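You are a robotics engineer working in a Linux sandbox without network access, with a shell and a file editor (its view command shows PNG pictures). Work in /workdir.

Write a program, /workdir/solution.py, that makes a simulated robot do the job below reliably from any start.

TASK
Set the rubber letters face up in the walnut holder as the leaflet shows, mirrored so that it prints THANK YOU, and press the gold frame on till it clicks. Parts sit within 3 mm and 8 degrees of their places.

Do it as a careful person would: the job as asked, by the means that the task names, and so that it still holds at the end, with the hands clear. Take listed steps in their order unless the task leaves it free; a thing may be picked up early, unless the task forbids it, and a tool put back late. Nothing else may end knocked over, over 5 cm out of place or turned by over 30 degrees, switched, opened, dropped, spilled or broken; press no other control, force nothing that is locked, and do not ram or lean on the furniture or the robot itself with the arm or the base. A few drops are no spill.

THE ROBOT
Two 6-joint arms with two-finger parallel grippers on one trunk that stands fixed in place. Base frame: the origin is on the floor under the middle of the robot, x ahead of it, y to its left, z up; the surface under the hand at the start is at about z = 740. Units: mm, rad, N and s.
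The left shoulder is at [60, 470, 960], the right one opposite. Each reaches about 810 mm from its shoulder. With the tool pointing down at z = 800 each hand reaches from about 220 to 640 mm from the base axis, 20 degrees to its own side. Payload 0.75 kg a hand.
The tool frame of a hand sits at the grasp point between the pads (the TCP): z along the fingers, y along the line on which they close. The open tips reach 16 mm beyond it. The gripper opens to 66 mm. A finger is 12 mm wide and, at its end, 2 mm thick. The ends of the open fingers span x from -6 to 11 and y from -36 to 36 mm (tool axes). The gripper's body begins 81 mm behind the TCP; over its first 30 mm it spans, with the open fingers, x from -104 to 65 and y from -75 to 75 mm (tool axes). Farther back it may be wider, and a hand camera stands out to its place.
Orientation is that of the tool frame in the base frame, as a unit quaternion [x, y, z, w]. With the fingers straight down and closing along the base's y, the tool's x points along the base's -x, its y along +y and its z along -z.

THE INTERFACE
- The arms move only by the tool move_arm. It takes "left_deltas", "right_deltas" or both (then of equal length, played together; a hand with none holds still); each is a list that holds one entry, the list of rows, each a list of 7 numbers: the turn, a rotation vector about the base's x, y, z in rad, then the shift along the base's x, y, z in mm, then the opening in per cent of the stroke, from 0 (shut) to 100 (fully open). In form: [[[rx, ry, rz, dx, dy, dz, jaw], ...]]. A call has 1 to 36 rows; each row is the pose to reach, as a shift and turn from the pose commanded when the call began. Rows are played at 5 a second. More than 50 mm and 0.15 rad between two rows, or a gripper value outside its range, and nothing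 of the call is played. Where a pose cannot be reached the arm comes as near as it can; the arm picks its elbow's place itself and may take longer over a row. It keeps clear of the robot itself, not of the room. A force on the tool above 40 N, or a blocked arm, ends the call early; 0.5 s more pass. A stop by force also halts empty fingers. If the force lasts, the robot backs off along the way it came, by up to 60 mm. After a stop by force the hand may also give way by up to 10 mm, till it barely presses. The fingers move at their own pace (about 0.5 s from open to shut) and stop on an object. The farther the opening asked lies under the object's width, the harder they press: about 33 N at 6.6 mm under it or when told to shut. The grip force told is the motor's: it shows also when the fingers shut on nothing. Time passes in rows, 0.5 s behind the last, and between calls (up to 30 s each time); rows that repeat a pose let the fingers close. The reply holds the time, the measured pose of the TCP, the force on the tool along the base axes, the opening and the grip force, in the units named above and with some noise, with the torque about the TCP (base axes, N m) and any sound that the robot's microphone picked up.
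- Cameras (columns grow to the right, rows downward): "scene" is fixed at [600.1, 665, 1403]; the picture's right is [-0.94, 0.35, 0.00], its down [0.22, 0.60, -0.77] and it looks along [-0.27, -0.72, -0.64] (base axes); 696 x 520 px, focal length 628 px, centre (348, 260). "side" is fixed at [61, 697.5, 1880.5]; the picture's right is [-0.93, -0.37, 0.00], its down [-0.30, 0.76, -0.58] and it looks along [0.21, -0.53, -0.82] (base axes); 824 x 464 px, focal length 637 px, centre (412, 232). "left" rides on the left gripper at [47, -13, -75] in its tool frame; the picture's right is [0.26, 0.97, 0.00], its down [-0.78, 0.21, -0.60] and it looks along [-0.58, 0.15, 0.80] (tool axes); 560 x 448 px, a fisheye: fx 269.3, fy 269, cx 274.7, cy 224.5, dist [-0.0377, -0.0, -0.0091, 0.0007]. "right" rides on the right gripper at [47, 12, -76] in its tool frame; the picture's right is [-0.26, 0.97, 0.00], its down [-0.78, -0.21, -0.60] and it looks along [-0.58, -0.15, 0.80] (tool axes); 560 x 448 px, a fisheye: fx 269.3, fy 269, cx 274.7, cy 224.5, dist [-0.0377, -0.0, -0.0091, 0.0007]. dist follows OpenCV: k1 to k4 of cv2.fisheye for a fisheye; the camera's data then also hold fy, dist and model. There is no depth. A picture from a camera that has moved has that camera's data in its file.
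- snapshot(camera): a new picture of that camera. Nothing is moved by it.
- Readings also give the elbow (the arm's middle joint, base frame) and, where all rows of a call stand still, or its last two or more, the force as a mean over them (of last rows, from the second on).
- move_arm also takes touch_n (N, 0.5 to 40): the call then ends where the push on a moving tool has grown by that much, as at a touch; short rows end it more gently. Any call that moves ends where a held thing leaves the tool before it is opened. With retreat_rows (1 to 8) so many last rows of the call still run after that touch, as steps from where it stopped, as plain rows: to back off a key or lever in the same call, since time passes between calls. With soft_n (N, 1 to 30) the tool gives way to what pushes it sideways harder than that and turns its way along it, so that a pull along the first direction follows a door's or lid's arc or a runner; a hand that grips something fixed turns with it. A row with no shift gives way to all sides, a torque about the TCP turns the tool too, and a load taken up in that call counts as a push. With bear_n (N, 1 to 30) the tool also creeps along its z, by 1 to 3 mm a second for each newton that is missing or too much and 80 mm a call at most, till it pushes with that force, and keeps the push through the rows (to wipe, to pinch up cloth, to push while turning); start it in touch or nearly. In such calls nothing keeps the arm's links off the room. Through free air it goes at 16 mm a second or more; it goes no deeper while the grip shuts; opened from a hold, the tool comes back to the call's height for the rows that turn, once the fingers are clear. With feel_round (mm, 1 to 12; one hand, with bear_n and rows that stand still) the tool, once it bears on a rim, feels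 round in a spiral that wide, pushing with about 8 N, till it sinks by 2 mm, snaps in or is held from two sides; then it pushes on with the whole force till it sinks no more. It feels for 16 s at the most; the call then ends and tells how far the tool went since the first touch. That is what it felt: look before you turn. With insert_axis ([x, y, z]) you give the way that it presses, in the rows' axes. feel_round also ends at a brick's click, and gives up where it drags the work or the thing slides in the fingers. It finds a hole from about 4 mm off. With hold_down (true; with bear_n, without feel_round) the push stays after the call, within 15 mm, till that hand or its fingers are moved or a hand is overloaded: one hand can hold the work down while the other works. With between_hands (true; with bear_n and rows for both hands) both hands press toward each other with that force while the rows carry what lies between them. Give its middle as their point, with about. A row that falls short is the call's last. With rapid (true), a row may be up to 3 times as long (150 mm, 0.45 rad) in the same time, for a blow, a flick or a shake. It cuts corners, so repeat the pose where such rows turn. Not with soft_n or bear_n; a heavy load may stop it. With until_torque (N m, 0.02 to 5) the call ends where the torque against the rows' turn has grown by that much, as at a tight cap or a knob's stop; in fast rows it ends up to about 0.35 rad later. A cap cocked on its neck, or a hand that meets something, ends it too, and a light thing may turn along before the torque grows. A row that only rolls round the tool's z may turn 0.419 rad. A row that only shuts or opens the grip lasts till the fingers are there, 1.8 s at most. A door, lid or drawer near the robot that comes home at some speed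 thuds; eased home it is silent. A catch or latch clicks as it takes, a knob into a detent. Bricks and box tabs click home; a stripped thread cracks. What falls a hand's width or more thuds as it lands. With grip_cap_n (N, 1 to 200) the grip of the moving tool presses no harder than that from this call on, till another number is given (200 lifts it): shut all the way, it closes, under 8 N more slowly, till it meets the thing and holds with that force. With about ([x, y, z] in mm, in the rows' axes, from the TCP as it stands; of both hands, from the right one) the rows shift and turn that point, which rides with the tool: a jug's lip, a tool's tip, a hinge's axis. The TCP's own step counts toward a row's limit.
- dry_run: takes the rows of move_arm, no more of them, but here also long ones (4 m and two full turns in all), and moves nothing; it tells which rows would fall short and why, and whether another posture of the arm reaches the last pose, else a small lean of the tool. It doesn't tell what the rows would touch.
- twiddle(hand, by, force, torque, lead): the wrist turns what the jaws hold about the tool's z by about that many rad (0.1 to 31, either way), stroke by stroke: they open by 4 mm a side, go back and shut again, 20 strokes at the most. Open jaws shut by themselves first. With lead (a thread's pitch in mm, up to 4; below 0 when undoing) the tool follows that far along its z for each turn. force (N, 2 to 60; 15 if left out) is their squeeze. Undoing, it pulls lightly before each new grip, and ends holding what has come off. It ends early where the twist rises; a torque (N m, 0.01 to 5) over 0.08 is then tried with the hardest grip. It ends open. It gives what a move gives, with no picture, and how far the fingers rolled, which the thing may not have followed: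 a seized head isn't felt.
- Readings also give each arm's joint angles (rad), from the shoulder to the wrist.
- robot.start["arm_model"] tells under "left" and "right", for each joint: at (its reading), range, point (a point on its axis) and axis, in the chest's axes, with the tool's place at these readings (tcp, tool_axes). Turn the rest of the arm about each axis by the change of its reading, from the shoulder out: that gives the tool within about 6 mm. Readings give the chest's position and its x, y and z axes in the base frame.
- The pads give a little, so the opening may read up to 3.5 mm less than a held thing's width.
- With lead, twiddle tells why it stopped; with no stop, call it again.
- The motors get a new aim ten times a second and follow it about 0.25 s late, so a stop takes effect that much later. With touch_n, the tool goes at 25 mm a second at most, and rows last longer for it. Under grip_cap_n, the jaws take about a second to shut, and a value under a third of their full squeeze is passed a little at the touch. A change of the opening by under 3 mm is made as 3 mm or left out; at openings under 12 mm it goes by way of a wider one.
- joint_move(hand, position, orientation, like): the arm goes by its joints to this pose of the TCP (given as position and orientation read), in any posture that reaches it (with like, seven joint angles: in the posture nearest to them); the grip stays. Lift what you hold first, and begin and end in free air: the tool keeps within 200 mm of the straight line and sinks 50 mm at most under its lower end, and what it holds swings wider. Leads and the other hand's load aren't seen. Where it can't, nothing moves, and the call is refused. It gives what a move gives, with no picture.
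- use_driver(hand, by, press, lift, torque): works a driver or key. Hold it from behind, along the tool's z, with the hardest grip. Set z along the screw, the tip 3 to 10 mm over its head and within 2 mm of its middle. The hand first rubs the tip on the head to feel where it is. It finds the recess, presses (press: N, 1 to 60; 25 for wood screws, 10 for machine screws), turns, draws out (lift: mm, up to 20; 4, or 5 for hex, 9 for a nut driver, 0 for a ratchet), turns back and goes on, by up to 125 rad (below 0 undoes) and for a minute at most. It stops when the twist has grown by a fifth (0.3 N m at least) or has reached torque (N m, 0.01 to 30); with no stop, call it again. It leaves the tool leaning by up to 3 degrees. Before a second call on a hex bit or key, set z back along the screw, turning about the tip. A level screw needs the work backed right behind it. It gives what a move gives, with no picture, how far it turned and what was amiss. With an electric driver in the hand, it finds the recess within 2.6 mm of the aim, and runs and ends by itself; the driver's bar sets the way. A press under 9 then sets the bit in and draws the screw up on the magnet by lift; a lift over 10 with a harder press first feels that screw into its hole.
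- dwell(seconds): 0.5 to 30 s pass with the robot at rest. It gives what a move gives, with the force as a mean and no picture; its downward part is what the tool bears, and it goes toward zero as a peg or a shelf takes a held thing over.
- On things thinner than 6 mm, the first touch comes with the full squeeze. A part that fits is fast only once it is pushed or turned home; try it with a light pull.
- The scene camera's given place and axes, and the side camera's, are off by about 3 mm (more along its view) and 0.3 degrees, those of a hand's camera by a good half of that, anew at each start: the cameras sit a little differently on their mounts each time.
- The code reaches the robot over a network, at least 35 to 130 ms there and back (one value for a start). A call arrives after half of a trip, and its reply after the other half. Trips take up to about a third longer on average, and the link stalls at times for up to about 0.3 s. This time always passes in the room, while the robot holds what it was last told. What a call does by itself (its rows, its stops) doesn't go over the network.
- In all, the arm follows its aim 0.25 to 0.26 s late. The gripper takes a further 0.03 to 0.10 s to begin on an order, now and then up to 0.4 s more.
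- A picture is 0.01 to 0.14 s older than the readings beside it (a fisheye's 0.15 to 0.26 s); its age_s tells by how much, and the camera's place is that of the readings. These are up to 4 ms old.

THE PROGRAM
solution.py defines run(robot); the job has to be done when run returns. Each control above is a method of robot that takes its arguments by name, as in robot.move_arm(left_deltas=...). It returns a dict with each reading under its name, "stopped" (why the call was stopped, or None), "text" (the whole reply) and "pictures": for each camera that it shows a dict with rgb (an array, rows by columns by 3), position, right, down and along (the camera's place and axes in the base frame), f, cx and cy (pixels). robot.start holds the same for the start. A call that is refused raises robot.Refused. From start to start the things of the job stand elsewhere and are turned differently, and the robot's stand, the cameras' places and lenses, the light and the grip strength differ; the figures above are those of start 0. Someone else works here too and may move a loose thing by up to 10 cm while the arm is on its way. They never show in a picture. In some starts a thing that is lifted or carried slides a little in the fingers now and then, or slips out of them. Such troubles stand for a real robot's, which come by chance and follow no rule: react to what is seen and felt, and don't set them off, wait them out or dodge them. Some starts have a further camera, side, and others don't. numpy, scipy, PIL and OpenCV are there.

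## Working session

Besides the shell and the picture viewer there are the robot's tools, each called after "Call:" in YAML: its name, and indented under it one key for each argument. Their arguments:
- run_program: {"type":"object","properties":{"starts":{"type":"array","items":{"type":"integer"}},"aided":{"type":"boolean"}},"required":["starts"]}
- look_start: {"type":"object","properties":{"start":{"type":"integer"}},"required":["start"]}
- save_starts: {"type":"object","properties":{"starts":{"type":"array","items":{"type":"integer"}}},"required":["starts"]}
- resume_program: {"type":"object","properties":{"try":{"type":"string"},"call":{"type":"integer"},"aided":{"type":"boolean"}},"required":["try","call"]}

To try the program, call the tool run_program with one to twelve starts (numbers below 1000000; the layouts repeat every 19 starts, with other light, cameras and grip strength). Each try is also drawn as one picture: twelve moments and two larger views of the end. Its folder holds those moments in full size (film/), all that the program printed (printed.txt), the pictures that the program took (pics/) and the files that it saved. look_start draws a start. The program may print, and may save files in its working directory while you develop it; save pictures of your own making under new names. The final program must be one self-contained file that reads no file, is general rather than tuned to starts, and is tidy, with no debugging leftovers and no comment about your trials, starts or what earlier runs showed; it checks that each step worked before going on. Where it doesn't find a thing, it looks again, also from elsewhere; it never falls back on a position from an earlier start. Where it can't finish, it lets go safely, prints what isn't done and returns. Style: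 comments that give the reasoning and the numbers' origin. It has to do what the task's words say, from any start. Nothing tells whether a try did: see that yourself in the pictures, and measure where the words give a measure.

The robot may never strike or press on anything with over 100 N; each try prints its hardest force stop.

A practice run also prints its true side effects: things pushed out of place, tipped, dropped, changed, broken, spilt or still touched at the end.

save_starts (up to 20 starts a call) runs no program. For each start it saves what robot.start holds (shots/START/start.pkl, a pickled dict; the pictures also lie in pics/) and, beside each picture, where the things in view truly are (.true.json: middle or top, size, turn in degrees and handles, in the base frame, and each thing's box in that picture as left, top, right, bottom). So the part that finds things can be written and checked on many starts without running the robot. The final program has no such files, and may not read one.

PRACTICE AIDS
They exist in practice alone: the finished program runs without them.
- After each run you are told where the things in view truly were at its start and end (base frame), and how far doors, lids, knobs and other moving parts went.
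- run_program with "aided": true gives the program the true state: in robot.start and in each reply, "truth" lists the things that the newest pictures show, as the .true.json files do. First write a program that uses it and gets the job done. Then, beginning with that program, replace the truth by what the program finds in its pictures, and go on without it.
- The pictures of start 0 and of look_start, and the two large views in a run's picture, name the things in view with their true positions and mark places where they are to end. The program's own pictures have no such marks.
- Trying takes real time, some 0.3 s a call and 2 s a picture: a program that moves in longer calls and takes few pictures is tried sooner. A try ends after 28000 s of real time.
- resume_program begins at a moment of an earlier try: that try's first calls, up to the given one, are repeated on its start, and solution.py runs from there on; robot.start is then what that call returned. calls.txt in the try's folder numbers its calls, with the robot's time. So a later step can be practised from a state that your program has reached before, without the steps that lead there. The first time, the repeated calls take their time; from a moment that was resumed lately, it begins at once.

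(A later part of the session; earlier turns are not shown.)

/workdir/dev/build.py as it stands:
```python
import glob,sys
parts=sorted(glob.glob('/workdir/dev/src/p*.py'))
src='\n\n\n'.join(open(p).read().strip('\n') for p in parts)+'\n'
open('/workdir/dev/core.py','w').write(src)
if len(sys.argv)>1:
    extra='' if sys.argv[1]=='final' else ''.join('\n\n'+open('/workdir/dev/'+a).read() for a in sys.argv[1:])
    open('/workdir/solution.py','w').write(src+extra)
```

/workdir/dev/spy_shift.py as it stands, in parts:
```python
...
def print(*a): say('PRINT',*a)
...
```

```bash
cd /workdir/dev && cat > contact.py <<'EOF'
import sys,glob,cv2,numpy as np
d=sys.argv[1]; a,b=int(sys.argv[2]),int(sys.argv[3]); w=int(sys.argv[4]) if len(sys.argv)>4 else 200
F=sorted(glob.glob(f'/workdir/runs/{d}/pics/*.png'),key=lambda f:int(f.split('/')[-1].split('_')[0]))
ims=[]
for k,f in list(enumerate(F))[a:b]:
    im=cv2.resize(cv2.imread(f),(w,w*4//5),interpolation=cv2.INTER_AREA)
    cv2.putText(im,f"{k}:{f.split('/')[-1][:5]}",(2,12),0,0.45,(0,0,255),1); ims.append(im)
n=1600//w; ims+=[ims[0]*0]*(-len(ims)%n)
cv2.imwrite('/tmp/t.png',np.vstack([np.hstack(ims[k:k+n]) for k in range(0,len(ims),n)]))
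print(len(F))
EOF
python3 contact.py 029_start212 78 126
```

```text
126
```

View /tmp/t.png

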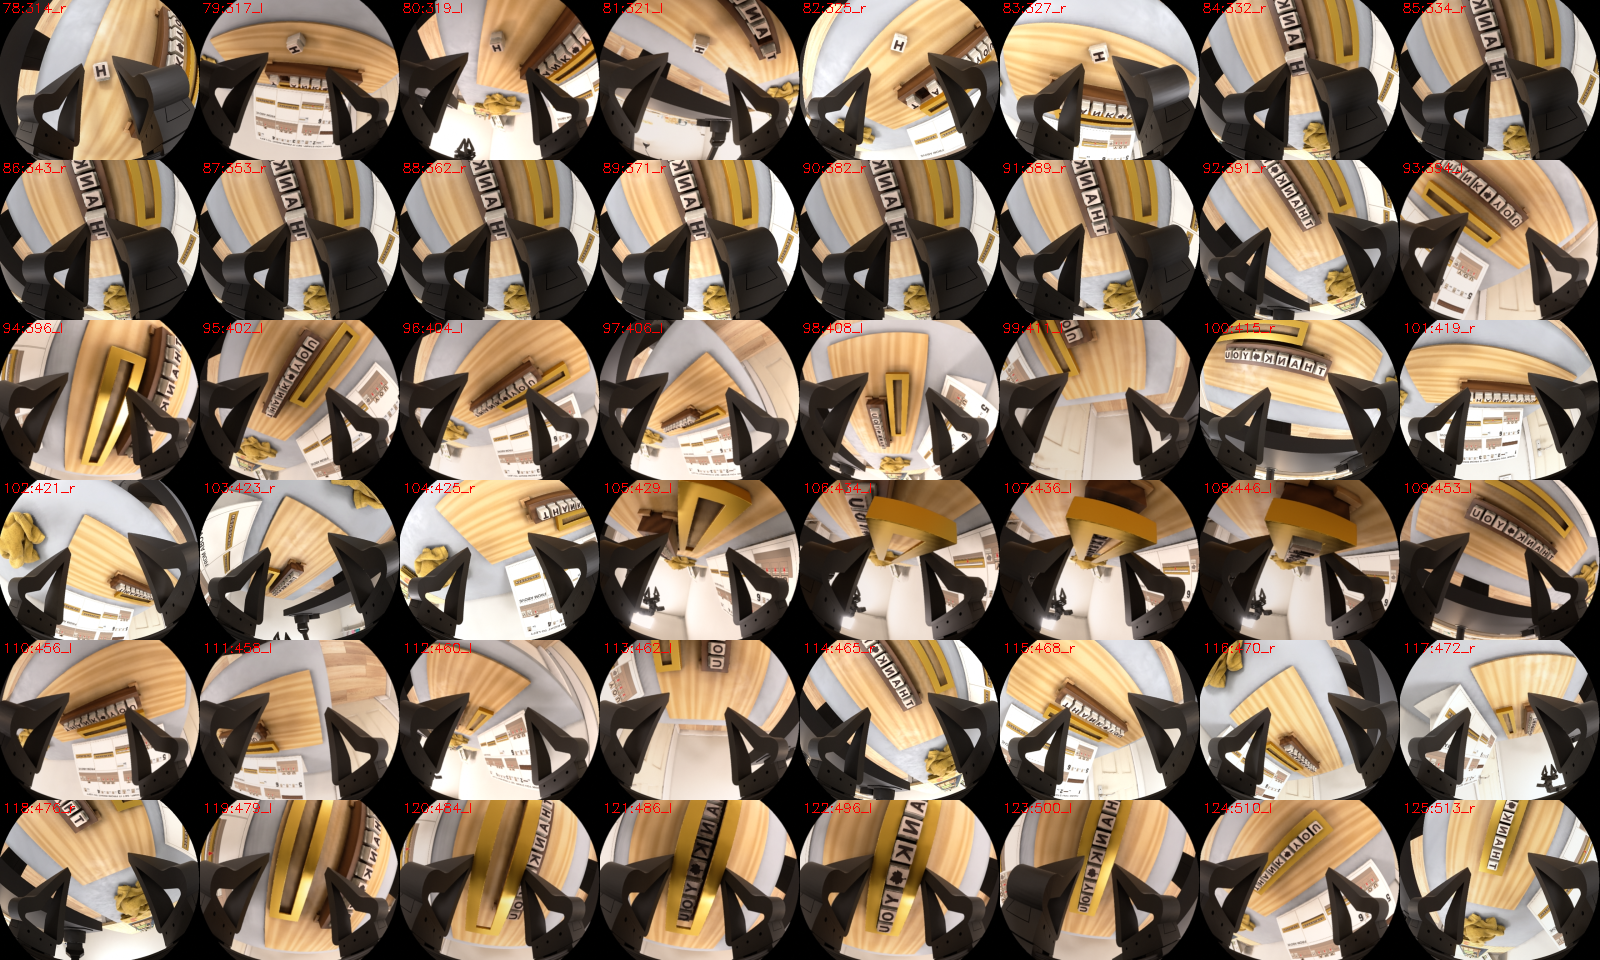

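```bash
cd /workdir/dev && python3 contact.py 029_start217 0 72 176 && cp /tmp/t.png /tmp/t1.png && python3 contact.py 029_start217 72 140 176 && cp /tmp/t.png /tmp/t2.png
```

```text
140
140
```

View /tmp/t1.png

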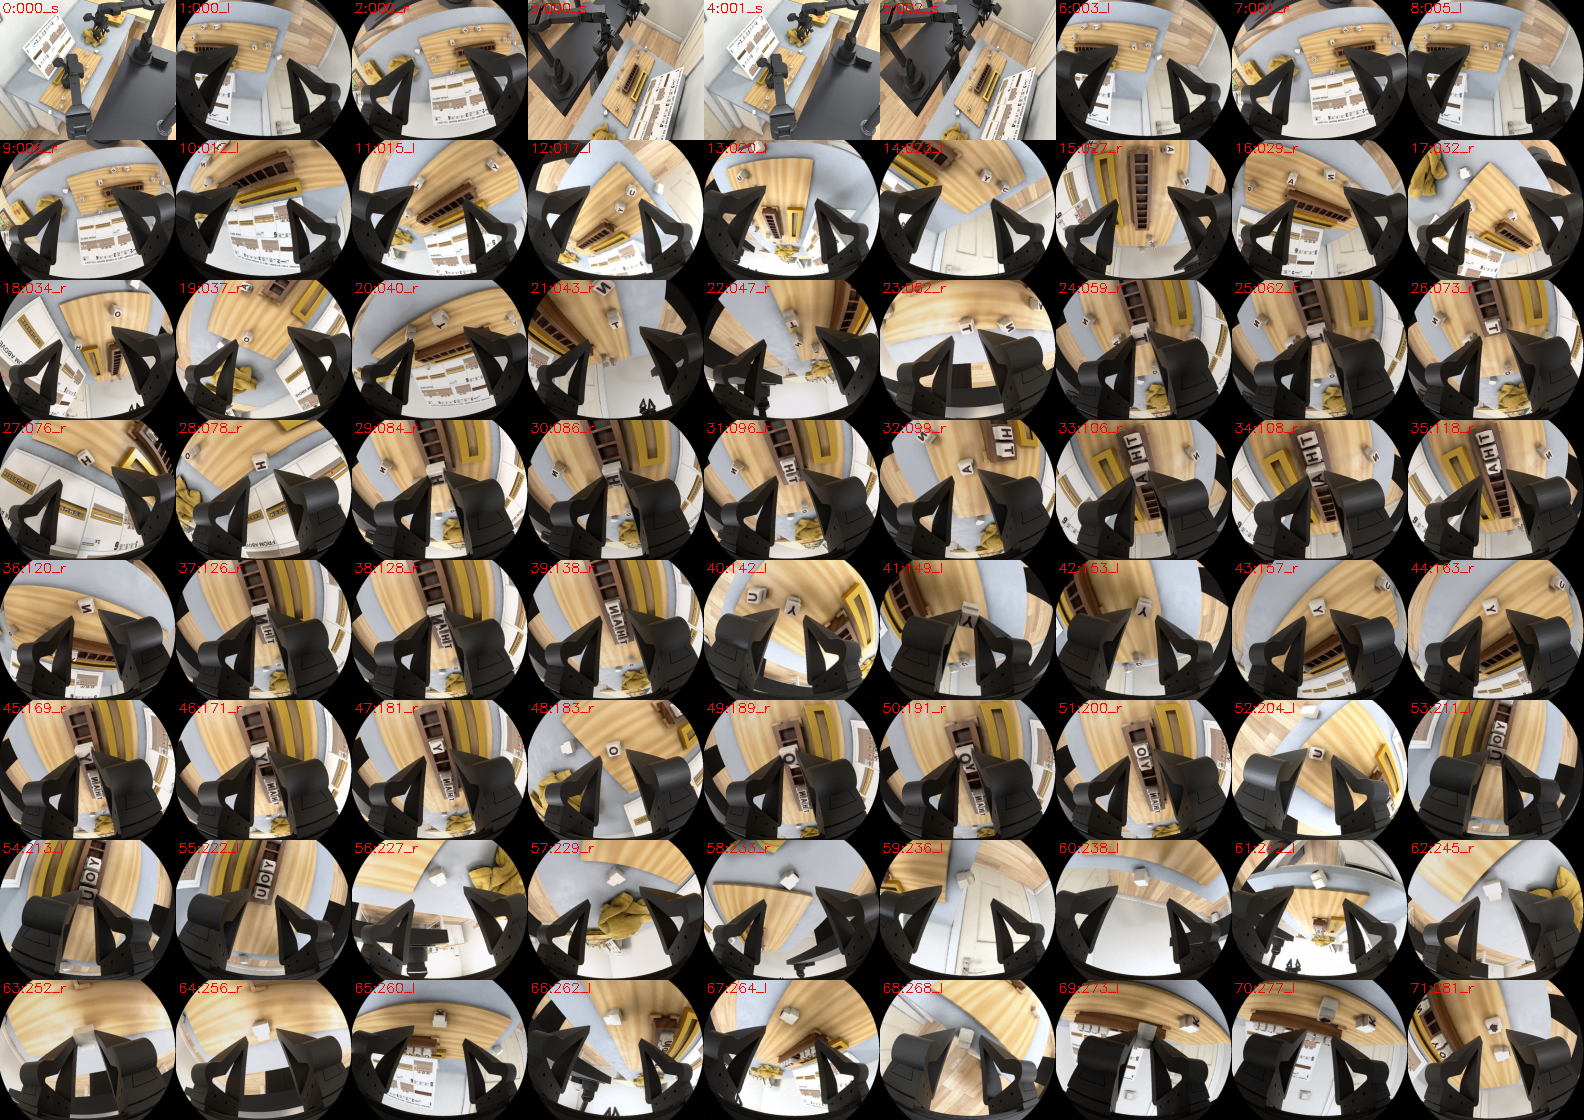

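View /tmp/t2.png

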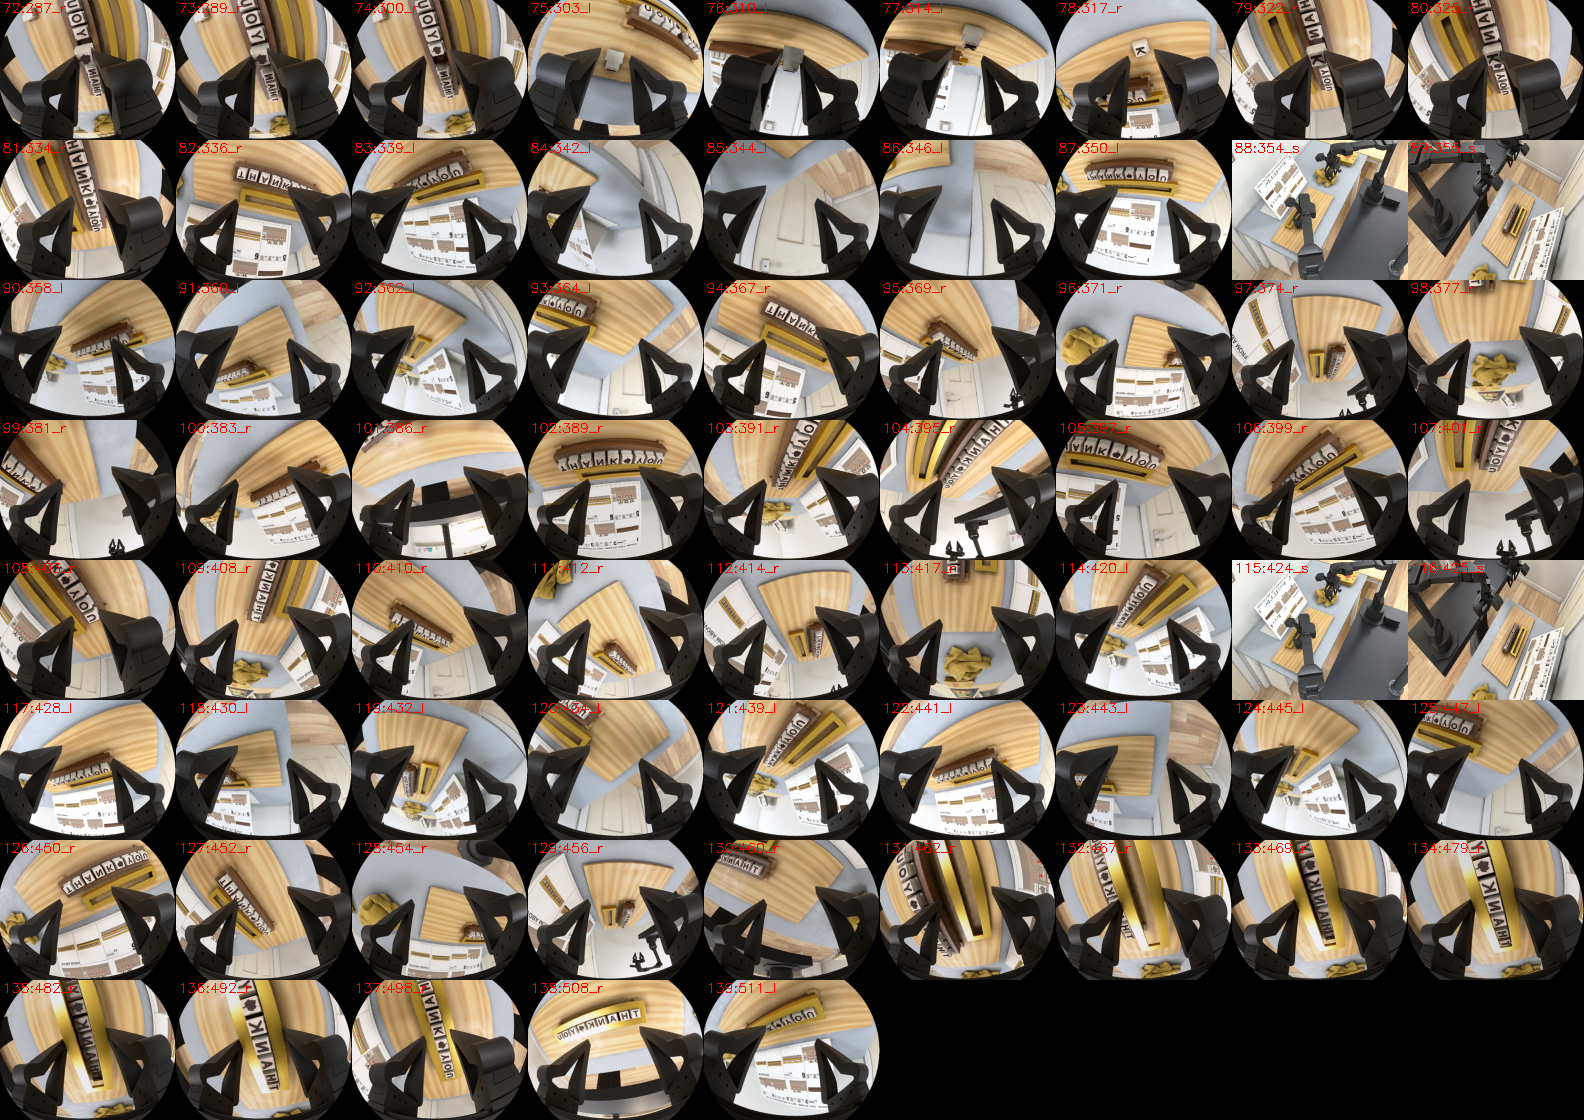

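```bash
cd /workdir/dev; cat spy.py; python3 build.py spy.py
```

```text
import pickle, traceback, time, builtins
np.set_printoptions(precision=1, suppress=True, linewidth=200)
LOG=[]; SPY=None
OUT=open('out.txt','w')
def say(*a): builtins.print(SPY.n if SPY else 0,*a,file=OUT,flush=True)
def print(*a): say('PRINT',*a)
NAMES=dict(zip(LETTERS,['letter t block','letter h block','letter a block','letter n block','letter k block','maple leaf block','letter y block','letter o block','letter u block']))
class Spy:
    def __init__(s,r): s.r=r; s.start=r.start; s.Refused=r.Refused; s.truth={}; s.take(r.start); s.n=0
    def take(s,o):
        for t in o.get('truth') or []: s.truth[t['name']]=t
    def __getattr__(s,n):
        def f(**k):
            o=getattr(s.r,n)(**k); s.take(o); s.last=o; s.n+=1
            for l in o.get('text','').split('\n'):
                if any(w in l.lower() for w in ('sound','click','thud','heard','short')): say('   SOUND',l[:200])
            if o.get('stopped'): say('   STOPPED',str(o['stopped'])[:200])
            return o
        return f
def wrap(cls,name,after=None,before=None):
    old=getattr(cls,name) if isinstance(cls,type) else cls[name]
    def new(*a,**k):
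        b=before(*a,**k) if before else None
        r=old(*a,**k)
        if after: after(r,b,*a,**k)
        return r
    if isinstance(cls,type): setattr(cls,name,new)
    else: cls[name]=new
def ps(T): return f"{apply(T,MIDDLE).round()} z{T[:3,2].round(2).tolist()} yaw{np.arctan2(T[1,0],T[0,0])/DEG:.0f}"
def ds(a,b,p):
    d=step_between(a,b,p); return f"{d[:3]} {d[3:]/DEG}"
def after_look(v,b,job,arm):
    v.n=SPY.n
    LOG.append(('look',SPY.n,arm.hand,v.T,arm.tool,arm.width,v.placed,arm.q,job.load and job.load.G,dict(SPY.truth),set(job.scene.seated),job.scene.frame,job.scene.leaflet,[(k.letter,k.T) for k in job.scene.blocks]))
    d=norm(step_between(b,arm.tool,apply(b,PAD))[:3])
    if not v.placed or d>2.5: say('     look',arm.hand,'placed' if v.placed else 'NOT PLACED','%.1f'%d)
wrap(Job,'look',after_look,lambda job,arm:arm.tool)
def after_rebuild(r,t,sc,views):
    say('scene %.0fs'%(time.process_time()-t),'views',len(views),'seated',sorted(sc.seated),'frame',sc.frame is not None and sc.frame[:3,3],'leaflet',sc.leaflet is not None and sc.leaflet[:2,3],'doubt',[p[:2].tolist() for p in sc.doubtful],'|',' '.join(str(b.letter) if b.T[2,2]>.98 else f'{b.letter}:{ps(b.T)}' for b in sc.blocks))
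wrap(Scene,'rebuild',after_rebuild,lambda *a:time.process_time())
wrap(globals(),'find_lying',lambda r,b,views,p,*a:say('     lying',[getattr(v,'n',0) for v in views],p,'%.2f'%r[1],r[0].letter,ps(r[0].T)))
wrap(Planner,'next_hop',lambda h,t,pl:say('plan',pl.block.letter,ps(pl.block.T),'%.0fs'%(time.process_time()-t),'holds',len(pl.holds),*([] if h is None else ['->',h.arm.hand,'w%d'%h.grip.width,'tilts %.0f %.0f'%tuple(np.arccos(-(T@h.grip.tool)[2,2])/DEG for T in (pl.block.T,h.target)),'cost %.1f'%h.cost,'SEAT' if h.final else ps(h.target)])),lambda *a:time.process_time())
wrap(Job,'pick',lambda r,b,job,arm,load,T,bl,w:say('  picked: calls',SPY.n-b,'grip',ds(inv(load.grip.tool),job.load.G,PAD),'w',arm.width),lambda *a:SPY.n)
wrap(Arm,'set_jaw',lambda r,b,arm,w: w==0 and not 15.5<arm.width<18 and say('     shut on',arm.width))
wrap(Job,'look_at_load',lambda r,b,job,arm:say('  load',ds(b,job.load.G,PAD)),lambda job,arm:job.load.G)
wrap(Job,'feed',lambda r,b,job,arm,target:say('  feed',r,'calls',SPY.n-b,'at',(arm.tool@job.load.G-target)[:3,3],'F',np.array(arm.reply[arm.hand+'_force'])),lambda *a:SPY.n)
def after_play(way,b,arm,goals,hold=1):
    LOG.append(('play',SPY.n,arm.hand,b,np.array(goals),arm.aim,arm.q,arm.tool,arm.reply[arm.hand+'_force']))
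wrap(Arm,'play',after_play,lambda arm,*a,**k:arm.q.copy())
def after_jaw(r,b,arm,w):
    if w==0: LOG.append(('jaw',SPY.n,arm.hand,arm.tool,arm.width))
wrap(Arm,'set_jaw',after_jaw)
def truth_of(name):
    t=[x for k,x in SPY.truth.items() if name in k]; h=[x for k,x in SPY.truth.items() if 'holder' in k]
    return (np.array(t[0]['centre'])-[*h[0]['centre'][:2],740],t[0].get('tilt'),t[0].get('foot_top_z')) if t and h else ''
wrap(Job,'look_at_frame',lambda r,b,job,arm:say('  frame h %.1f'%r,apply(arm.tool@job.load.G,[0,0,7]),rotvec((arm.tool@job.load.G)[:3,:3]@(rz(0) if (arm.tool@job.load.G)[0,0]>0 else rz(np.pi)))/DEG,'true',*truth_of('frame')))
wrap(Arm,'push',lambda r,b,arm,p,n:say('  push',n,apply(arm.tool,p),arm.reply[arm.hand+'_force']))
wrap(Job,'press_frame',lambda r,b,job:say('pressed',SPY.n-b),lambda job:SPY.n)
wrap(Job,'drag_frame',lambda r,b,job:say('dragged',*truth_of('frame')))
wrap(Job,'lay_frame',lambda r,b,job:say('laid',job.scene.frame[:3,3],'%.1f'%frame_height(job.scene.frame)))
wrap(Job,'check_holder',lambda r,b,job:say('holder',job.missing(),job.scene.frame is not None and (job.scene.frame[:3,3],round(frame_height(job.scene.frame),1))))
go=run
def run(robot):
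    global SPY
    SPY=Spy(robot)
    if robot.start['time']>5 and SPY.truth:
        def init(s,old=Scene.__init__):
            old(s); s.seated={k for k,l in enumerate(LETTERS) if abs(SPY.truth.get(NAMES[l],{'centre':[0,0,0]})['centre'][2]-782)<2}
        Scene.__init__=init
    try: go(SPY)
    except Exception: say(traceback.format_exc()); builtins.print('EXC')
    finally: say('END cpu %.0f'%time.process_time()); pickle.dump(LOG,open('log.pkl','wb'))
```

Call:
run_program:
  starts: [212,215,216,217,219,223]
  aided: true

```text
start 212: the program ran to its end; ended at 962 s after 459 calls; force stops 0; side effects: none; picture: runs/030_start212/film.png
truly, at the start (base frame, mm): letter t block middle [520.0, 286.0, 764.0], turned 140.0 degrees; letter h block middle [480.0, -273.0, 752.0], turned 166.0 degrees; letter a block middle [318.0, -119.0, 764.0], turned 55.0 degrees; letter n block middle [301.0, -1.0, 764.0], turned -123.0 degrees; letter k block middle [432.0, -145.0, 764.0], turned -9.0 degrees; maple leaf block middle [278.0, 238.0, 749.0], turned -30.0 degrees; letter y block middle [337.0, 158.0, 764.0], turned -94.0 degrees; letter o block middle [414.0, -214.0, 764.0], turned 136.0 degrees; letter u block middle [345.0, 230.0, 764.0], turned 122.0 degrees; gold retaining frame middle [505.0, 35.0, 757.0], turned -90.0 degrees; walnut stamp holder middle [420.0, 35.0, 765.0], turned -90.0 degrees; letter stamp board middle [420.0, 35.0, 749.0], turned -90.0 degrees; leaflet middle [684.0, -1.0, 873.0], turned -93.0 degrees; leaf-stamped t-shirt middle [448.0, -406.0, 770.0], its own corners (two of the hem, then the upper outer ends) [[467.0, -358.0, 742.0], [462.0, -423.0, 741.0], [465.0, -490.0, 741.0], [409.0, -344.0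, 741.0]], the middle of its top edge [437.0, -459.0, 767.0], 21% lying open
truly, at the end (base frame, mm): letter t block middle [420.0, -57.0, 782.0], turned -90.0 degrees; letter h block middle [420.0, -35.0, 782.0], turned -90.0 degrees; letter a block middle [420.0, -12.0, 782.0], turned -90.0 degrees; letter n block middle [420.0, 11.0, 782.0], turned 90.0 degrees; letter k block middle [420.0, 35.0, 782.0], turned -90.0 degrees; maple leaf block middle [420.0, 57.0, 782.0], turned -90.0 degrees; letter y block middle [420.0, 81.0, 782.0], turned -90.0 degrees; letter o block middle [420.0, 103.0, 782.0], turned -90.0 degrees; letter u block middle [420.0, 126.0, 782.0], turned -90.0 degrees; gold retaining frame middle [421.0, 34.0, 780.0], turned -90.0 degrees; leaf-stamped t-shirt middle [448.0, -406.0, 770.0], its own corners (two of the hem, then the upper outer ends) [[467.0, -358.0, 742.0], [462.0, -423.0, 741.0], [465.0, -490.0, 741.0], [409.0, -344.0, 741.0]], the middle of its top edge [437.0, -459.0, 767.0], 21% lying open; folded yellow t-shirt middle [410.0, -711.0, 750.0], turned -91.0 degrees; walnut stamp holder middle [421.0, 34.0, 765.0], turned -90.0 degrees; letter stamp board middle [420.0, 35.0, 749.0], turned -90.0 degrees

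start 215: the program ran to its end; ended at 606 s after 334 calls; force stops 0; side effects: none; picture: runs/030_start215/film.png
truly, at the start (base frame, mm): letter t block middle [502.0, 301.0, 764.0], turned 166.0 degrees; letter h block middle [314.0, -188.0, 764.0], turned -113.0 degrees; letter a block middle [469.0, -134.0, 764.0], turned 159.0 degrees; letter n block middle [346.0, 8.0, 764.0], turned 74.0 degrees; letter k block middle [318.0, -281.0, 754.0], turned 180.0 degrees; maple leaf block middle [326.0, 298.0, 764.0], turned 61.0 degrees; letter y block middle [351.0, 81.0, 764.0], turned -18.0 degrees; letter o block middle [415.0, -232.0, 764.0], turned -136.0 degrees; letter u block middle [530.0, 257.0, 764.0], turned 7.0 degrees; gold retaining frame middle [505.0, 35.0, 757.0], turned -90.0 degrees; walnut stamp holder middle [420.0, 35.0, 765.0], turned -90.0 degrees; letter stamp board middle [420.0, 35.0, 749.0], turned -90.0 degrees; leaflet middle [685.0, -26.0, 873.0], turned -92.0 degrees; leaf-stamped t-shirt middle [448.0, -406.0, 770.0], its own corners (two of the hem, then the upper outer ends) [[467.0, -358.0, 742.0], [462.0, -423.0, 741.0], [465.0, -490.0, 741.0], [409.0, -344.0, 741.0]], the middle of its top edge [437.0, -459.0, 767.0], 21% lying open
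truly, at the end (base frame, mm): letter t block middle [420.0, -56.0, 782.0], turned -90.0 degrees; letter h block middle [420.0, -34.0, 782.0], turned -90.0 degrees; letter a block middle [419.0, -11.0, 782.0], turned -90.0 degrees; letter n block middle [419.0, 13.0, 782.0], turned -90.0 degrees; letter k block middle [419.0, 35.0, 782.0], turned -90.0 degrees; maple leaf block middle [419.0, 58.0, 782.0], turned -90.0 degrees; letter y block middle [419.0, 81.0, 782.0], turned -90.0 degrees; letter o block middle [419.0, 105.0, 782.0], turned 90.0 degrees; letter u block middle [419.0, 127.0, 782.0], turned -90.0 degrees; gold retaining frame middle [419.0, 35.0, 780.0], turned -90.0 degrees; leaf-stamped t-shirt middle [448.0, -406.0, 770.0], its own corners (two of the hem, then the upper outer ends) [[467.0, -358.0, 742.0], [462.0, -423.0, 741.0], [465.0, -490.0, 741.0], [409.0, -344.0, 741.0]], the middle of its top edge [437.0, -459.0, 767.0], 21% lying open; folded yellow t-shirt middle [410.0, -710.0, 750.0], turned -91.0 degrees; walnut stamp holder middle [419.0, 35.0, 765.0], turned -90.0 degrees; letter stamp board middle [420.0, 35.0, 749.0], turned -90.0 degrees

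start 216: the program ran to its end; ended at 750 s after 377 calls; force stops 0; side effects: none; picture: runs/030_start216/film.png
truly, at the start (base frame, mm): letter t block middle [486.0, 266.0, 764.0], turned 25.0 degrees; letter h block middle [470.0, -142.0, 764.0], turned -21.0 degrees; letter a block middle [449.0, -271.0, 749.0], turned -149.0 degrees; letter n block middle [332.0, 287.0, 764.0], turned 103.0 degrees; letter k block middle [287.0, -221.0, 764.0], turned 132.0 degrees; maple leaf block middle [269.0, 302.0, 764.0], turned -54.0 degrees; letter y block middle [291.0, 149.0, 764.0], turned -179.0 degrees; letter o block middle [348.0, -170.0, 764.0], turned -154.0 degrees; letter u block middle [407.0, 257.0, 764.0], turned 144.0 degrees; gold retaining frame middle [455.0, 35.0, 757.0], turned -90.0 degrees; walnut stamp holder middle [370.0, 35.0, 765.0], turned -90.0 degrees; letter stamp board middle [370.0, 35.0, 749.0], turned -90.0 degrees; leaflet middle [623.0, -37.0, 873.0], turned -84.0 degrees; leaf-stamped t-shirt middle [398.0, -406.0, 770.0], its own corners (two of the hem, then the upper outer ends) [[417.0, -358.0, 742.0], [412.0, -423.0, 741.0], [415.0, -490.0, 741.0], [359.0, -344.0, 741.0]], the middle of its top edge [387.0, -459.0, 767.0], 21% lying open
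truly, at the end (base frame, mm): letter t block middle [371.0, -57.0, 782.0], turned -90.0 degrees; letter h block middle [371.0, -34.0, 782.0], turned -90.0 degrees; letter a block middle [370.0, -12.0, 782.0], turned -90.0 degrees; letter n block middle [370.0, 12.0, 782.0], turned -90.0 degrees; letter k block middle [370.0, 35.0, 782.0], turned -90.0 degrees; maple leaf block middle [370.0, 58.0, 782.0], turned -90.0 degrees; letter y block middle [370.0, 81.0, 782.0], turned -90.0 degrees; letter o block middle [370.0, 104.0, 782.0], turned 90.0 degrees; letter u block middle [370.0, 127.0, 782.0], turned -90.0 degrees; gold retaining frame middle [371.0, 35.0, 780.0], turned -90.0 degrees; leaf-stamped t-shirt middle [398.0, -406.0, 770.0], its own corners (two of the hem, then the upper outer ends) [[417.0, -358.0, 742.0], [412.0, -423.0, 741.0], [415.0, -490.0, 741.0], [359.0, -344.0, 741.0]], the middle of its top edge [387.0, -459.0, 767.0], 21% lying open; folded yellow t-shirt middle [360.0, -711.0, 750.0], turned -91.0 degrees; walnut stamp holder middle [371.0, 35.0, 765.0], turned -90.0 degrees; letter stamp board middle [370.0, 35.0, 749.0], turned -90.0 degrees

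start 217: the program ran to its end; ended at 672 s after 341 calls; force stops 0; side effects: none; picture: runs/030_start217/film.png
truly, at the start (base frame, mm): letter t block middle [365.0, -94.0, 764.0], turned -171.0 degrees; letter h block middle [581.0, -267.0, 764.0], turned -24.0 degrees; letter a block middle [411.0, -232.0, 764.0], turned 92.0 degrees; letter n block middle [364.0, -162.0, 764.0], turned -148.0 degrees; letter k block middle [410.0, -414.0, 749.0], turned 27.0 degrees; maple leaf block middle [472.0, 192.0, 752.0], turned -153.0 degrees; letter y block middle [438.0, 74.0, 764.0], turned 116.0 degrees; letter o block middle [472.0, -342.0, 764.0], turned 156.0 degrees; letter u block middle [420.0, 127.0, 764.0], turned 27.0 degrees; gold retaining frame middle [555.0, -115.0, 757.0], turned -90.0 degrees; walnut stamp holder middle [470.0, -115.0, 765.0], turned -90.0 degrees; letter stamp board middle [470.0, -115.0, 749.0], turned -90.0 degrees; leaf-stamped t-shirt middle [498.0, -556.0, 770.0], its own corners (two of the hem, then the upper outer ends) [[517.0, -508.0, 742.0], [512.0, -573.0, 741.0], [515.0, -640.0, 741.0], [459.0, -494.0, 741.0]], the middle of its top edge [487.0, -609.0, 767.0], 21% lying open
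truly, at the end (base frame, mm): letter t block middle [470.0, -207.0, 782.0], turned -90.0 degrees; letter h block middle [470.0, -184.0, 782.0], turned -90.0 degrees; letter a block middle [470.0, -161.0, 782.0], turned -90.0 degrees; letter n block middle [470.0, -138.0, 782.0], turned -90.0 degrees; letter k block middle [470.0, -115.0, 782.0], turned -90.0 degrees; maple leaf block middle [470.0, -92.0, 782.0], turned -90.0 degrees; letter y block middle [470.0, -69.0, 782.0], turned -90.0 degrees; letter o block middle [470.0, -46.0, 782.0], turned -91.0 degrees; letter u block middle [470.0, -23.0, 782.0], turned -90.0 degrees; gold retaining frame middle [470.0, -115.0, 780.0], turned -90.0 degrees; leaf-stamped t-shirt middle [498.0, -556.0, 770.0], its own corners (two of the hem, then the upper outer ends) [[517.0, -508.0, 742.0], [512.0, -573.0, 741.0], [515.0, -640.0, 741.0], [459.0, -494.0, 741.0]], the middle of its top edge [487.0, -609.0, 767.0], 21% lying open; walnut stamp holder middle [470.0, -115.0, 765.0], turned -90.0 degrees; letter stamp board middle [470.0, -115.0, 749.0], turned -90.0 degrees

start 219: the program ran to its end; ended at 810 s after 391 calls; force stops 0; side effects: none; picture: runs/030_start219/film.png
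truly, at the start (base frame, mm): letter t block middle [318.0, 209.0, 764.0], turned -78.0 degrees; letter h block middle [493.0, -303.0, 749.0], turned -125.0 degrees; letter a block middle [405.0, -190.0, 764.0], turned -75.0 degrees; letter n block middle [371.0, 182.0, 764.0], turned -131.0 degrees; letter k block middle [348.0, -143.0, 764.0], turned 15.0 degrees; maple leaf block middle [435.0, 176.0, 764.0], turned 102.0 degrees; letter y block middle [373.0, 130.0, 764.0], turned 33.0 degrees; letter o block middle [303.0, -267.0, 764.0], turned 31.0 degrees; letter u block middle [277.0, 176.0, 749.0], turned -6.0 degrees; gold retaining frame middle [505.0, -15.0, 757.0], turned -90.0 degrees; walnut stamp holder middle [420.0, -15.0, 765.0], turned -90.0 degrees; letter stamp board middle [420.0, -15.0, 749.0], turned -90.0 degrees; leaflet middle [690.0, 0.0, 873.0], turned -87.0 degrees; leaf-stamped t-shirt middle [448.0, -456.0, 770.0], its own corners (two of the hem, then the upper outer ends) [[467.0, -408.0, 742.0], [462.0, -473.0, 741.0], [465.0, -540.0, 741.0], [409.0, -394.0, 741.0]], the middle of its top edge [437.0, -509.0, 767.0], 21% lying open
truly, at the end (base frame, mm): letter t block middle [419.0, -107.0, 782.0], turned -90.0 degrees; letter h block middle [419.0, -85.0, 782.0], turned -90.0 degrees; letter a block middle [419.0, -61.0, 782.0], turned -90.0 degrees; letter n block middle [419.0, -38.0, 782.0], turned -90.0 degrees; letter k block middle [419.0, -15.0, 782.0], turned -90.0 degrees; maple leaf block middle [419.0, 7.0, 782.0], turned -90.0 degrees; letter y block middle [419.0, 31.0, 782.0], turned -90.0 degrees; letter o block middle [419.0, 53.0, 782.0], turned -90.0 degrees; letter u block middle [419.0, 77.0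, 782.0], turned -90.0 degrees; gold retaining frame middle [419.0, -15.0, 780.0], turned -90.0 degrees; leaf-stamped t-shirt middle [448.0, -456.0, 770.0], its own corners (two of the hem, then the upper outer ends) [[467.0, -408.0, 742.0], [462.0, -473.0, 741.0], [465.0, -540.0, 741.0], [409.0, -394.0, 741.0]], the middle of its top edge [437.0, -509.0, 767.0], 21% lying open

start 223: the program ran to its end; ended at 679 s after 331 calls; force stops 0; side effects: none; picture: runs/030_start223/film.png
truly, at the start (base frame, mm): letter t block middle [556.0, 263.0, 749.0], turned 27.0 degrees; letter h block middle [368.0, -203.0, 764.0], turned 88.0 degrees; letter a block middle [515.0, -179.0, 764.0], turned 70.0 degrees; letter n block middle [552.0, 308.0, 754.0], turned -156.0 degrees; letter k block middle [302.0, -259.0, 749.0], turned -125.0 degrees; maple leaf block middle [316.0, 301.0, 764.0], turned -141.0 degrees; letter y block middle [357.0, 157.0, 764.0], turned 10.0 degrees; letter o block middle [413.0, -202.0, 764.0], turned 66.0 degrees; letter u block middle [304.0, 157.0, 764.0], turned 7.0 degrees; gold retaining frame middle [505.0, 35.0, 757.0], turned -90.0 degrees; walnut stamp holder middle [420.0, 35.0, 765.0], turned -90.0 degrees; letter stamp board middle [420.0, 35.0, 749.0], turned -90.0 degrees; leaf-stamped t-shirt middle [448.0, -406.0, 770.0], its own corners (two of the hem, then the upper outer ends) [[467.0, -358.0, 742.0], [462.0, -423.0, 741.0], [465.0, -490.0, 741.0], [409.0, -344.0, 741.0]], the middle of its top edge [437.0, -459.0, 767.0], 21% lying open; leaflet middle [697.0, 34.0, 873.0], turned -89.0 degrees
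truly, at the end (base frame, mm): letter t block middle [420.0, -58.0, 782.0], turned -90.0 degrees; letter h block middle [420.0, -35.0, 782.0], turned -90.0 degrees; letter a block middle [420.0, -12.0, 782.0], turned -90.0 degrees; letter n block middle [420.0, 11.0, 782.0], turned 90.0 degrees; letter k block middle [420.0, 34.0, 782.0], turned -90.0 degrees; maple leaf block middle [420.0, 57.0, 782.0], turned -90.0 degrees; letter y block middle [420.0, 81.0, 782.0], turned -90.0 degrees; letter o block middle [420.0, 103.0, 782.0], turned -90.0 degrees; letter u block middle [420.0, 126.0, 782.0], turned -90.0 degrees; gold retaining frame middle [420.0, 34.0, 780.0], turned -90.0 degrees; leaf-stamped t-shirt middle [448.0, -406.0, 770.0], its own corners (two of the hem, then the upper outer ends) [[467.0, -358.0, 742.0], [462.0, -423.0, 741.0], [465.0, -490.0, 741.0], [409.0, -344.0, 741.0]], the middle of its top edge [437.0, -459.0, 767.0], 21% lying open; folded yellow t-shirt middle [410.0, -711.0, 750.0], turned -91.0 degrees; walnut stamp holder middle [420.0, 34.0, 765.0], turned -90.0 degrees; letter stamp board middle [420.0, 35.0, 749.0], turned -90.0 degrees
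truly, parts that move: door lever turns from 0 (shut) to 40 (open) degrees: -0 at the start, -0 to -0 on the way, -0 at the end
```

```bash
cd /workdir/runs; for s in 212 215 216 217 219 223; do echo "== $s"; grep -h "PRINT\|NOT PLACED\|feed False\|SOUND.*short\|STOPPED\|shut on\|END" 030_start$s/out.txt | cut -c1-230; done
```

```text
== 212
38 PRINT Looking again: T has turned too far in the fingers.
144 PRINT Looking again: a block is not where it was.
235      look left NOT PLACED 0.0
253      shut on 22.8
301      shut on 22.8
367      shut on 49.6
394 PRINT Looking again: what was held does not show in the hand.
426      shut on 49.3
459 PRINT The stamp is set and closed.
459 END cpu 115
== 215
35      shut on 22.7
195      look right NOT PLACED 0.0
198      look right NOT PLACED 0.0
200      look right NOT PLACED 0.0
262      shut on 49.5
334 PRINT The stamp is set and closed.
334 END cpu 71
== 216
131 PRINT Looking again: a block is not where it was.
228      shut on 22.8
281      shut on 49.5
308 PRINT Looking again: what was held does not show in the hand.
342      shut on 49.5
377 PRINT The stamp is set and closed.
377 END cpu 122
== 217
42      shut on 19.6
208      shut on 22.8
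265      shut on 22.8
307      shut on 49.3
341 PRINT The stamp is set and closed.
341 END cpu 70
== 219
156      look right NOT PLACED 0.0
179      look left NOT PLACED 0.0
198      shut on 22.9
216    SOUND left hand out of reach, approached as far as the arm can: row 4 (row 4: the arm would meet the robot's body; short by 5.0 mm and 0.017 rad)
216 PRINT Looking again: the left arm was stopped (a row fell short).
293      shut on 21.3
324      shut on 22.9
356      shut on 49.4
391 PRINT The stamp is set and closed.
391 END cpu 107
== 223
183      look right NOT PLACED 0.0
186      shut on 23.0
205      shut on 23.0
256      shut on 23.0
298      shut on 49.7
331 PRINT The stamp is set and closed.
331 END cpu 98
```

```bash
cd /workdir/dev && cat src/p5_ground.py
```

```text
# ---------------------------------------------------------------- board and holder

BOARD_BOX = box([*-BOARD, 0], [*BOARD, BOARD_TOP])
HOLDER_BOX = box([*-HOLDER, BOARD_TOP], [*HOLDER, HOLDER_TOP])


def pocket_place(slot):
    """The middle of a pocket's mouth; slot 0 is at the robot's right."""
    return np.array([0, (slot - 4) * PITCH, HOLDER_TOP])


def rim(middle, half, kind, sense, gap, weight=1.):
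    """A level rectangle's outline; sense is 1 where the feature is higher outside."""
    signs = np.array([[1, 1, 0], [-1, 1, 0], [-1, -1, 0], [1, -1, 0], [1, 1, 0]])
    corners = middle + signs * np.r_[half, 0]
    return np.concatenate([edge(a, b, sense * unit(a + b - 2 * middle), kind, gap, weight)
                           for a, b in zip(corners, corners[1:])])


@functools.lru_cache(None)
def pocket_rim(slot):
    """An empty pocket is darker than the walnut round it."""
    return rim(pocket_place(slot), POCKET, BRIGHT, 1, 4, 0.7)


def ground_outline(eye, seated=(), blockers=()):
    """Board, holder and the letters in it as seen from the eye. Shadows blur foot edges."""
    outline = np.concatenate([
        box_outline([*-HOLDER, BOARD_TOP], [*HOLDER, HOLDER_TOP], eye, BRIGHT, 1, 4, 0.3, 0.5),
        box_outline([*-BOARD, 0], [*BOARD, BOARD_TOP], eye, WARM, -1, 8, 0.3),
        *(seated_face(slot) if slot in seated else pocket_rim(slot) for slot in range(9))])
    blockers = [(HOLDER_BOX[0], HOLDER_BOX[1] - 0.1), *blockers]
    return outline[~hidden(outline[:, POINT], eye, blockers)]


def find_board(picture):
    """The board's pose in the base frame; None if the picture does not show it."""
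    view = View(picture, camera_pose(picture))
    tops = np.r_[rim(HOLDER_TOP * UP, HOLDER, BRIGHT, 1, 14, 2.),
                 rim(BOARD_TOP * UP, BOARD, WARM, -1, 24)]
    places = grid(np.arange(280, 580, 7.), np.arange(-240, 240, 7.), [TABLE_Z])
    fits = []
    for T in sweep([view], tops, places, np.arange(-24, 25, 3) * DEG, 3):
        fits.append(fit_outline(view, lambda T, eye: ground_outline(apply(inv(T), eye)),
                                T, T[:3, 3], np.diag([6, 6, 3, 0.006, 0.006, 0.03]) ** 2))
    fit = max(fits, key=lambda f: f.share * f.seen)
    if fit.share < 0.4:
        return None
    yaw = np.arctan2(fit.T[1, 0], fit.T[0, 0])
    return pose(rz(yaw), [*fit.T[:2, 3], TABLE_Z])


def place_view(arm, view, seated, blockers):
    """Puts a hand's view right by the board and holder in it; tells if that worked."""
    def outline_at(T, eye):
        return ground_outline(apply(inv(T), eye), seated, blockers)

    start, pivot, cov = np.eye(4), arm.tool[:3, 3], arm.doubt()
    lost = np.trace(cov[:3, :3]) > 3 ** 2
    fit = refine([view], outline_at, start, start, pivot, cov)
    for attempt in range(6):
        if fit.share > 0.6 and (attempt > 2 or not lost):
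            break
        # The board lies loose, so it may have been nudged since the last picture.
        other = fit_outline(view, outline_at, start, pivot, cov + attempt * spread(1.2, 0.25))
        fit = max(fit, other, key=lambda f: f.share * f.seen)
    if fit.share < 0.37 or fit.seen < 15:
        return False
    view.T = inv(fit.T) @ view.T
    arm.learn(view.T @ inv(arm.mount), fit.info)
    return True


def place_by_letters(arm, view, blockers):
    """The holder has a millimetre or two of play between its cleats. While the frame
    hides it, only the letters in the frame's window tell where it stands."""
    glyphs = np.concatenate([seated_glyph(slot, view.eye) for slot in range(9)])
    glyphs = glyphs[~hidden(glyphs[:, POINT], view.eye, blockers)]
    fit = fit_outline(view, lambda T, eye: glyphs, np.eye(4), arm.tool[:3, 3],
                      spread(1.2, [0.15, 0.15, 0.4]), (5, 3, 2))
    if fit.share > 0.5:
        view.T = inv(fit.T) @ view.T
        arm.correct(view.T @ inv(arm.mount))


# ---------------------------------------------------------------- leaflet and frame

SHEET_POSE = pose(ry(SHEET_LEAN), [0, 0, 6])    # its lower edge stands 6 mm above the table


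def leaflet_outline():
    corners = apply(SHEET_POSE, [[0, -SHEET[0], 0], [0, SHEET[0], 0], [0, *SHEET],
                                 [0, -SHEET[0], SHEET[1]], [0, -SHEET[0], 0]])
    middle = corners[:4].mean(0)
    return np.concatenate([edge(a, b, unit(2 * middle - a - b), BRIGHT, 12)
                           for a, b in zip(corners, corners[1:])])


def find_leaflet(views):
    """The pose of the leaflet's lower edge; None if it does not show. The search begins
    15 mm behind the board, whose own edge looks much the same."""
    outline = leaflet_outline()
    places = grid(np.arange(BOARD[0] + 15, 320, 7.), np.arange(-260, 260, 10.), [0.])
    cov = np.diag([8, 12, 2, 0.006, 0.006, 0.04]) ** 2
    fits = [refine(views, lambda T, eye: outline, T, T, T[:3, 3], cov, (8, 6, 4, 3, 2))
            for T in sweep(views, outline, places, np.arange(-21, 22, 3) * DEG, 4)]
    fit = max(fits, key=lambda f: f.share * f.seen)
    return fit.T if fit.share > 0.38 else None


def frame_boxes(T, grow=0.):
    """The frame's two rails and its two ends, each as a plate and a skirt."""
    (x, y), (u, v), top = FRAME + grow, WINDOW - grow, FRAME_HEIGHT + grow
    parts = (([u, -y, top - 3], [x, y, top]), ([x - 3, -y, -grow], [x, y, top]),
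             ([-x, v, top - 3], [x, y, top]), ([-x, y - 3, -grow], [x, y, top]))
    return [box(low, high, side) for side in (T, T @ pose(rz(np.pi))) for low, high in parts]


def frame_outline(T, eye, blockers=()):
    """The frame's own origin lies under its middle, level with the skirt's lower edge."""
    outline = np.r_[
        box_outline([*-FRAME, 0], [*FRAME, FRAME_HEIGHT], apply(inv(T), eye), ANY, 1, 4, 0.4, 0.7),
        rim(FRAME_HEIGHT * UP, WINDOW, ANY, 1, 4)]
    return outline[~hidden(apply(T, outline[:, POINT]), eye, blockers)]


def ground_at(points, grounds):
    """The height of the table, or of the highest of the boxes, under each point."""
    height = np.zeros(points.shape[:-1])
    for T, half in grounds:
        over = (np.abs((points[..., :2] - T[:2, 3]) @ T[:2, :2]) < half[:2]).all(-1)
        height = np.where(over, np.maximum(height, T[2, 3] + half[2]), height)
    return height


def lowered(points, places, grounds):
    """The places, each raised until none of the points about it is under the ground."""
    height = (ground_at(places[:, None] + points, grounds) - points[:, 2]).max(1)
    return np.c_[places[:, :2], height]


# The frame lies nearly along the holder, unless it fell: then it may lie at any turn, and
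# lean on the holder with an end, or with a rail if it is still about alongside.
FRAME_LYING = [rz(yaw * DEG) for yaw in range(-30, 31, 3)]
FRAME_FALLEN = ([rz(yaw * DEG) @ rx(pitch * DEG) @ ry(roll * DEG) for yaw in range(-90, 90, 5)
                 for pitch, roll in [(0, 0), *grid([-12, 12], [-15, 0, 15])]]
                + [rz(yaw * DEG) @ ry(roll * DEG) for yaw in range(-15, 16, 5)
                   for roll in (-45, -30, -15, 15, 30, 45)])


def find_frame(views, turns, grounds, cov):
    """The best fit of the frame, resting on the grounds with about one of these turns."""
    tops = np.r_[rim(FRAME_HEIGHT * UP, FRAME, GOLD, -1, 20),
                 rim(FRAME_HEIGHT * UP, WINDOW, GOLD, 1, 20)]
    skirt = rim(np.zeros(3), FRAME, GOLD, 1, 20)[:, POINT]
    places, guesses = grid(np.arange(-150, 180, 5.), np.arange(-200, 201, 10.), [0]), []
    for R in turns:
        origins = lowered(skirt @ R.T, places, grounds)
        score = sum(agreement(view, tops, R, origins, 3) for view in views)
        guesses.append((score.max(), pose(R, origins[score.argmax()])))
    guesses.sort(key=lambda guess: -guess[0])
    fits = [refine(views, frame_outline, T, T, T[:3, 3], cov, (8, 6, 6, 4, 3, 2))
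            for _, T in guesses[:4 + len(turns) // 12]]
    return max(fits, key=lambda f: f.share * f.seen ** 0.5)
```

```bash
cd /workdir/runs; show(){ awk -v a=$2 -v b=$3 '$1>=a && $1<=b' 030_start$1/out.txt | cut -c1-200; echo; }; show 212 20 40;  show 212 136 146; show 212 360 396; show 216 124 132; show 216 276 309; show 219 196 217
```

```text
22      look right placed 3.3
30      lying [14, 18, 28] [-145.  203.   11.] 1.17 None [-142.  204.   10.] z[-1.0, -0.05, 0.01] yaw-141
30      lying [30, 26, 12] [  65. -307.   11.] 1.13 None [  61. -308.   13.] z[-0.25, -0.97, 0.01] yaw-14
30 scene 24s views 10 seated [] frame [85.2 -0.  10.4] leaflet [168.1 -31.3] doubt [] | U K Y A T O N None:[-142.  204.   10.] z[-1.0, -0.05, 0.01] yaw-141 None:[  61. -308.   13.] z[-0.25, -0.97, 0.0
30 plan T [101. 252.  24.] z[0.0, 0.0, 1.0] yaw140 0s holds 38 -> left w18 tilts 16 16 cost 2.6 SEAT
36   picked: calls 6 grip [-1.7  0.  -1.5] [ 0.  -0.4 -0. ] w 17.0
38   load [-0.5  0.3 -0.3] [-0.1  1.1 -0.3]
38 PRINT Looking again: T has turned too far in the fingers.

138   feed True calls 6 at [-0.5 -0.9  1.8] F [ 0.1 -1.   3.9]
141 plan Y [-83. 123.  25.] z[-0.01, 0.0, 1.0] yaw-93 0s holds 66 -> left w18 tilts 0 0 cost 0.1 SEAT
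144 PRINT Looking again: a block is not where it was.

362 holder [] (array([85.9,  0.2, 10.5]), inf)
367      shut on 49.6
367   picked: calls 5 grip [ 1.4 -0.   0.7] [ 0.   0.1 -0. ] w 49.6
369   load [-0.9  0.2  0.6] [-0.   0.   0.1]
371   load [-0.6  0.2  0.1] [0.1 0.2 0.1]
371   frame h 21.7 [-1.  -1.2 61. ] [ 0.3  0.1 -0. ] true [-1.  0. 62.] 1 [794.0, 810.0]
381   load [-0.7 -0.1 -0.1] [-0.  -1.3 -0.1]
381   frame h 11.0 [ 0.7 -2.3 46. ] [-2.5  0.1  0.1] true [ 0.  0. 45.] 3 [772.0, 798.0]
384   load [0.2 0.2 0.3] [ 0.1 -0.6  0.2]
384   frame h 18.7 [-0.1  0.2 57.6] [-0.6  0.1 -0.3] true [-1.  3. 59.] 1 [790.0, 808.0]
394 PRINT Looking again: what was held does not show in the hand.

126   feed True calls 6 at [-0.1  0.   0.3] F [ 2.1 -3.3  6.1]
129 plan Y [-79. 115.  25.] z[-0.0, -0.0, 1.0] yaw-179 0s holds 57 -> left w18 tilts 0 0 cost 0.1 SEAT
131 PRINT Looking again: a block is not where it was.

276 holder [] (array([85.5,  0.1, 10.8]), inf)
281      shut on 49.5
281   picked: calls 5 grip [ 0.2 -0.  -1. ] [ 0.  -0.1 -0. ] w 49.5
283   load [ 0.5  0.1 -0. ] [-0.1 -0.4 -0.2]
285   load [-1.8  0.4  0.5] [0.1 0.3 0.1]
285   frame h 20.4 [ 1.2 -1.8 59.6] [ 0.4 -0.  -0.2] true [ 1.  0. 61.] 0 [793.0, 809.0]
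295   load [-0.9 -0.  -0.1] [-0. -1. -0.]
295   frame h inf [ 0.9 -2.7 44.5] [-2.2  0.2  0.1] true [ 1.  0. 46.] 3 [773.0, 798.0]
298   load [0.  0.  0.3] [-0.  -0.4  0.2]
298   frame h 20.5 [-0.4  0.5 59.5] [-0.4  0.3 -0.2] true [-1.  3. 61.] 1 [792.0, 809.0]
308 PRINT Looking again: what was held does not show in the hand.

198      shut on 22.9
198   picked: calls 6 grip [ 0.1  0.  -0.8] [ 0.   0.1 -0. ] w 22.9
200      look left placed 5.7
200   load [0.1 0.3 0.2] [-0.3  0.2 -0.5]
212      lying [212, 209, 207] [-90.7  -2.7  23.1] 1.34 None [-94.  -5.  19.] z[-1.0, -0.0, 0.01] yaw79
212 plan None [  73. -289.    9.] z[-0.59, -0.81, 0.0] yaw156 0s holds 0
212 plan None [-94.  -5.  19.] z[-1.0, -0.0, 0.01] yaw79 1s holds 30 -> left w18 tilts 49 31 cost 3.6 [-92.   0.  25.] z[-0.08, -0.14, 0.99] yaw60
215      look left placed 9.4
216    SOUND left hand out of reach, approached as far as the arm can: row 4 (row 4: the arm would meet the robot's body; short by 5.0 mm and 0.017 rad)
216 PRINT Looking again: the left arm was stopped (a row fell short).
```

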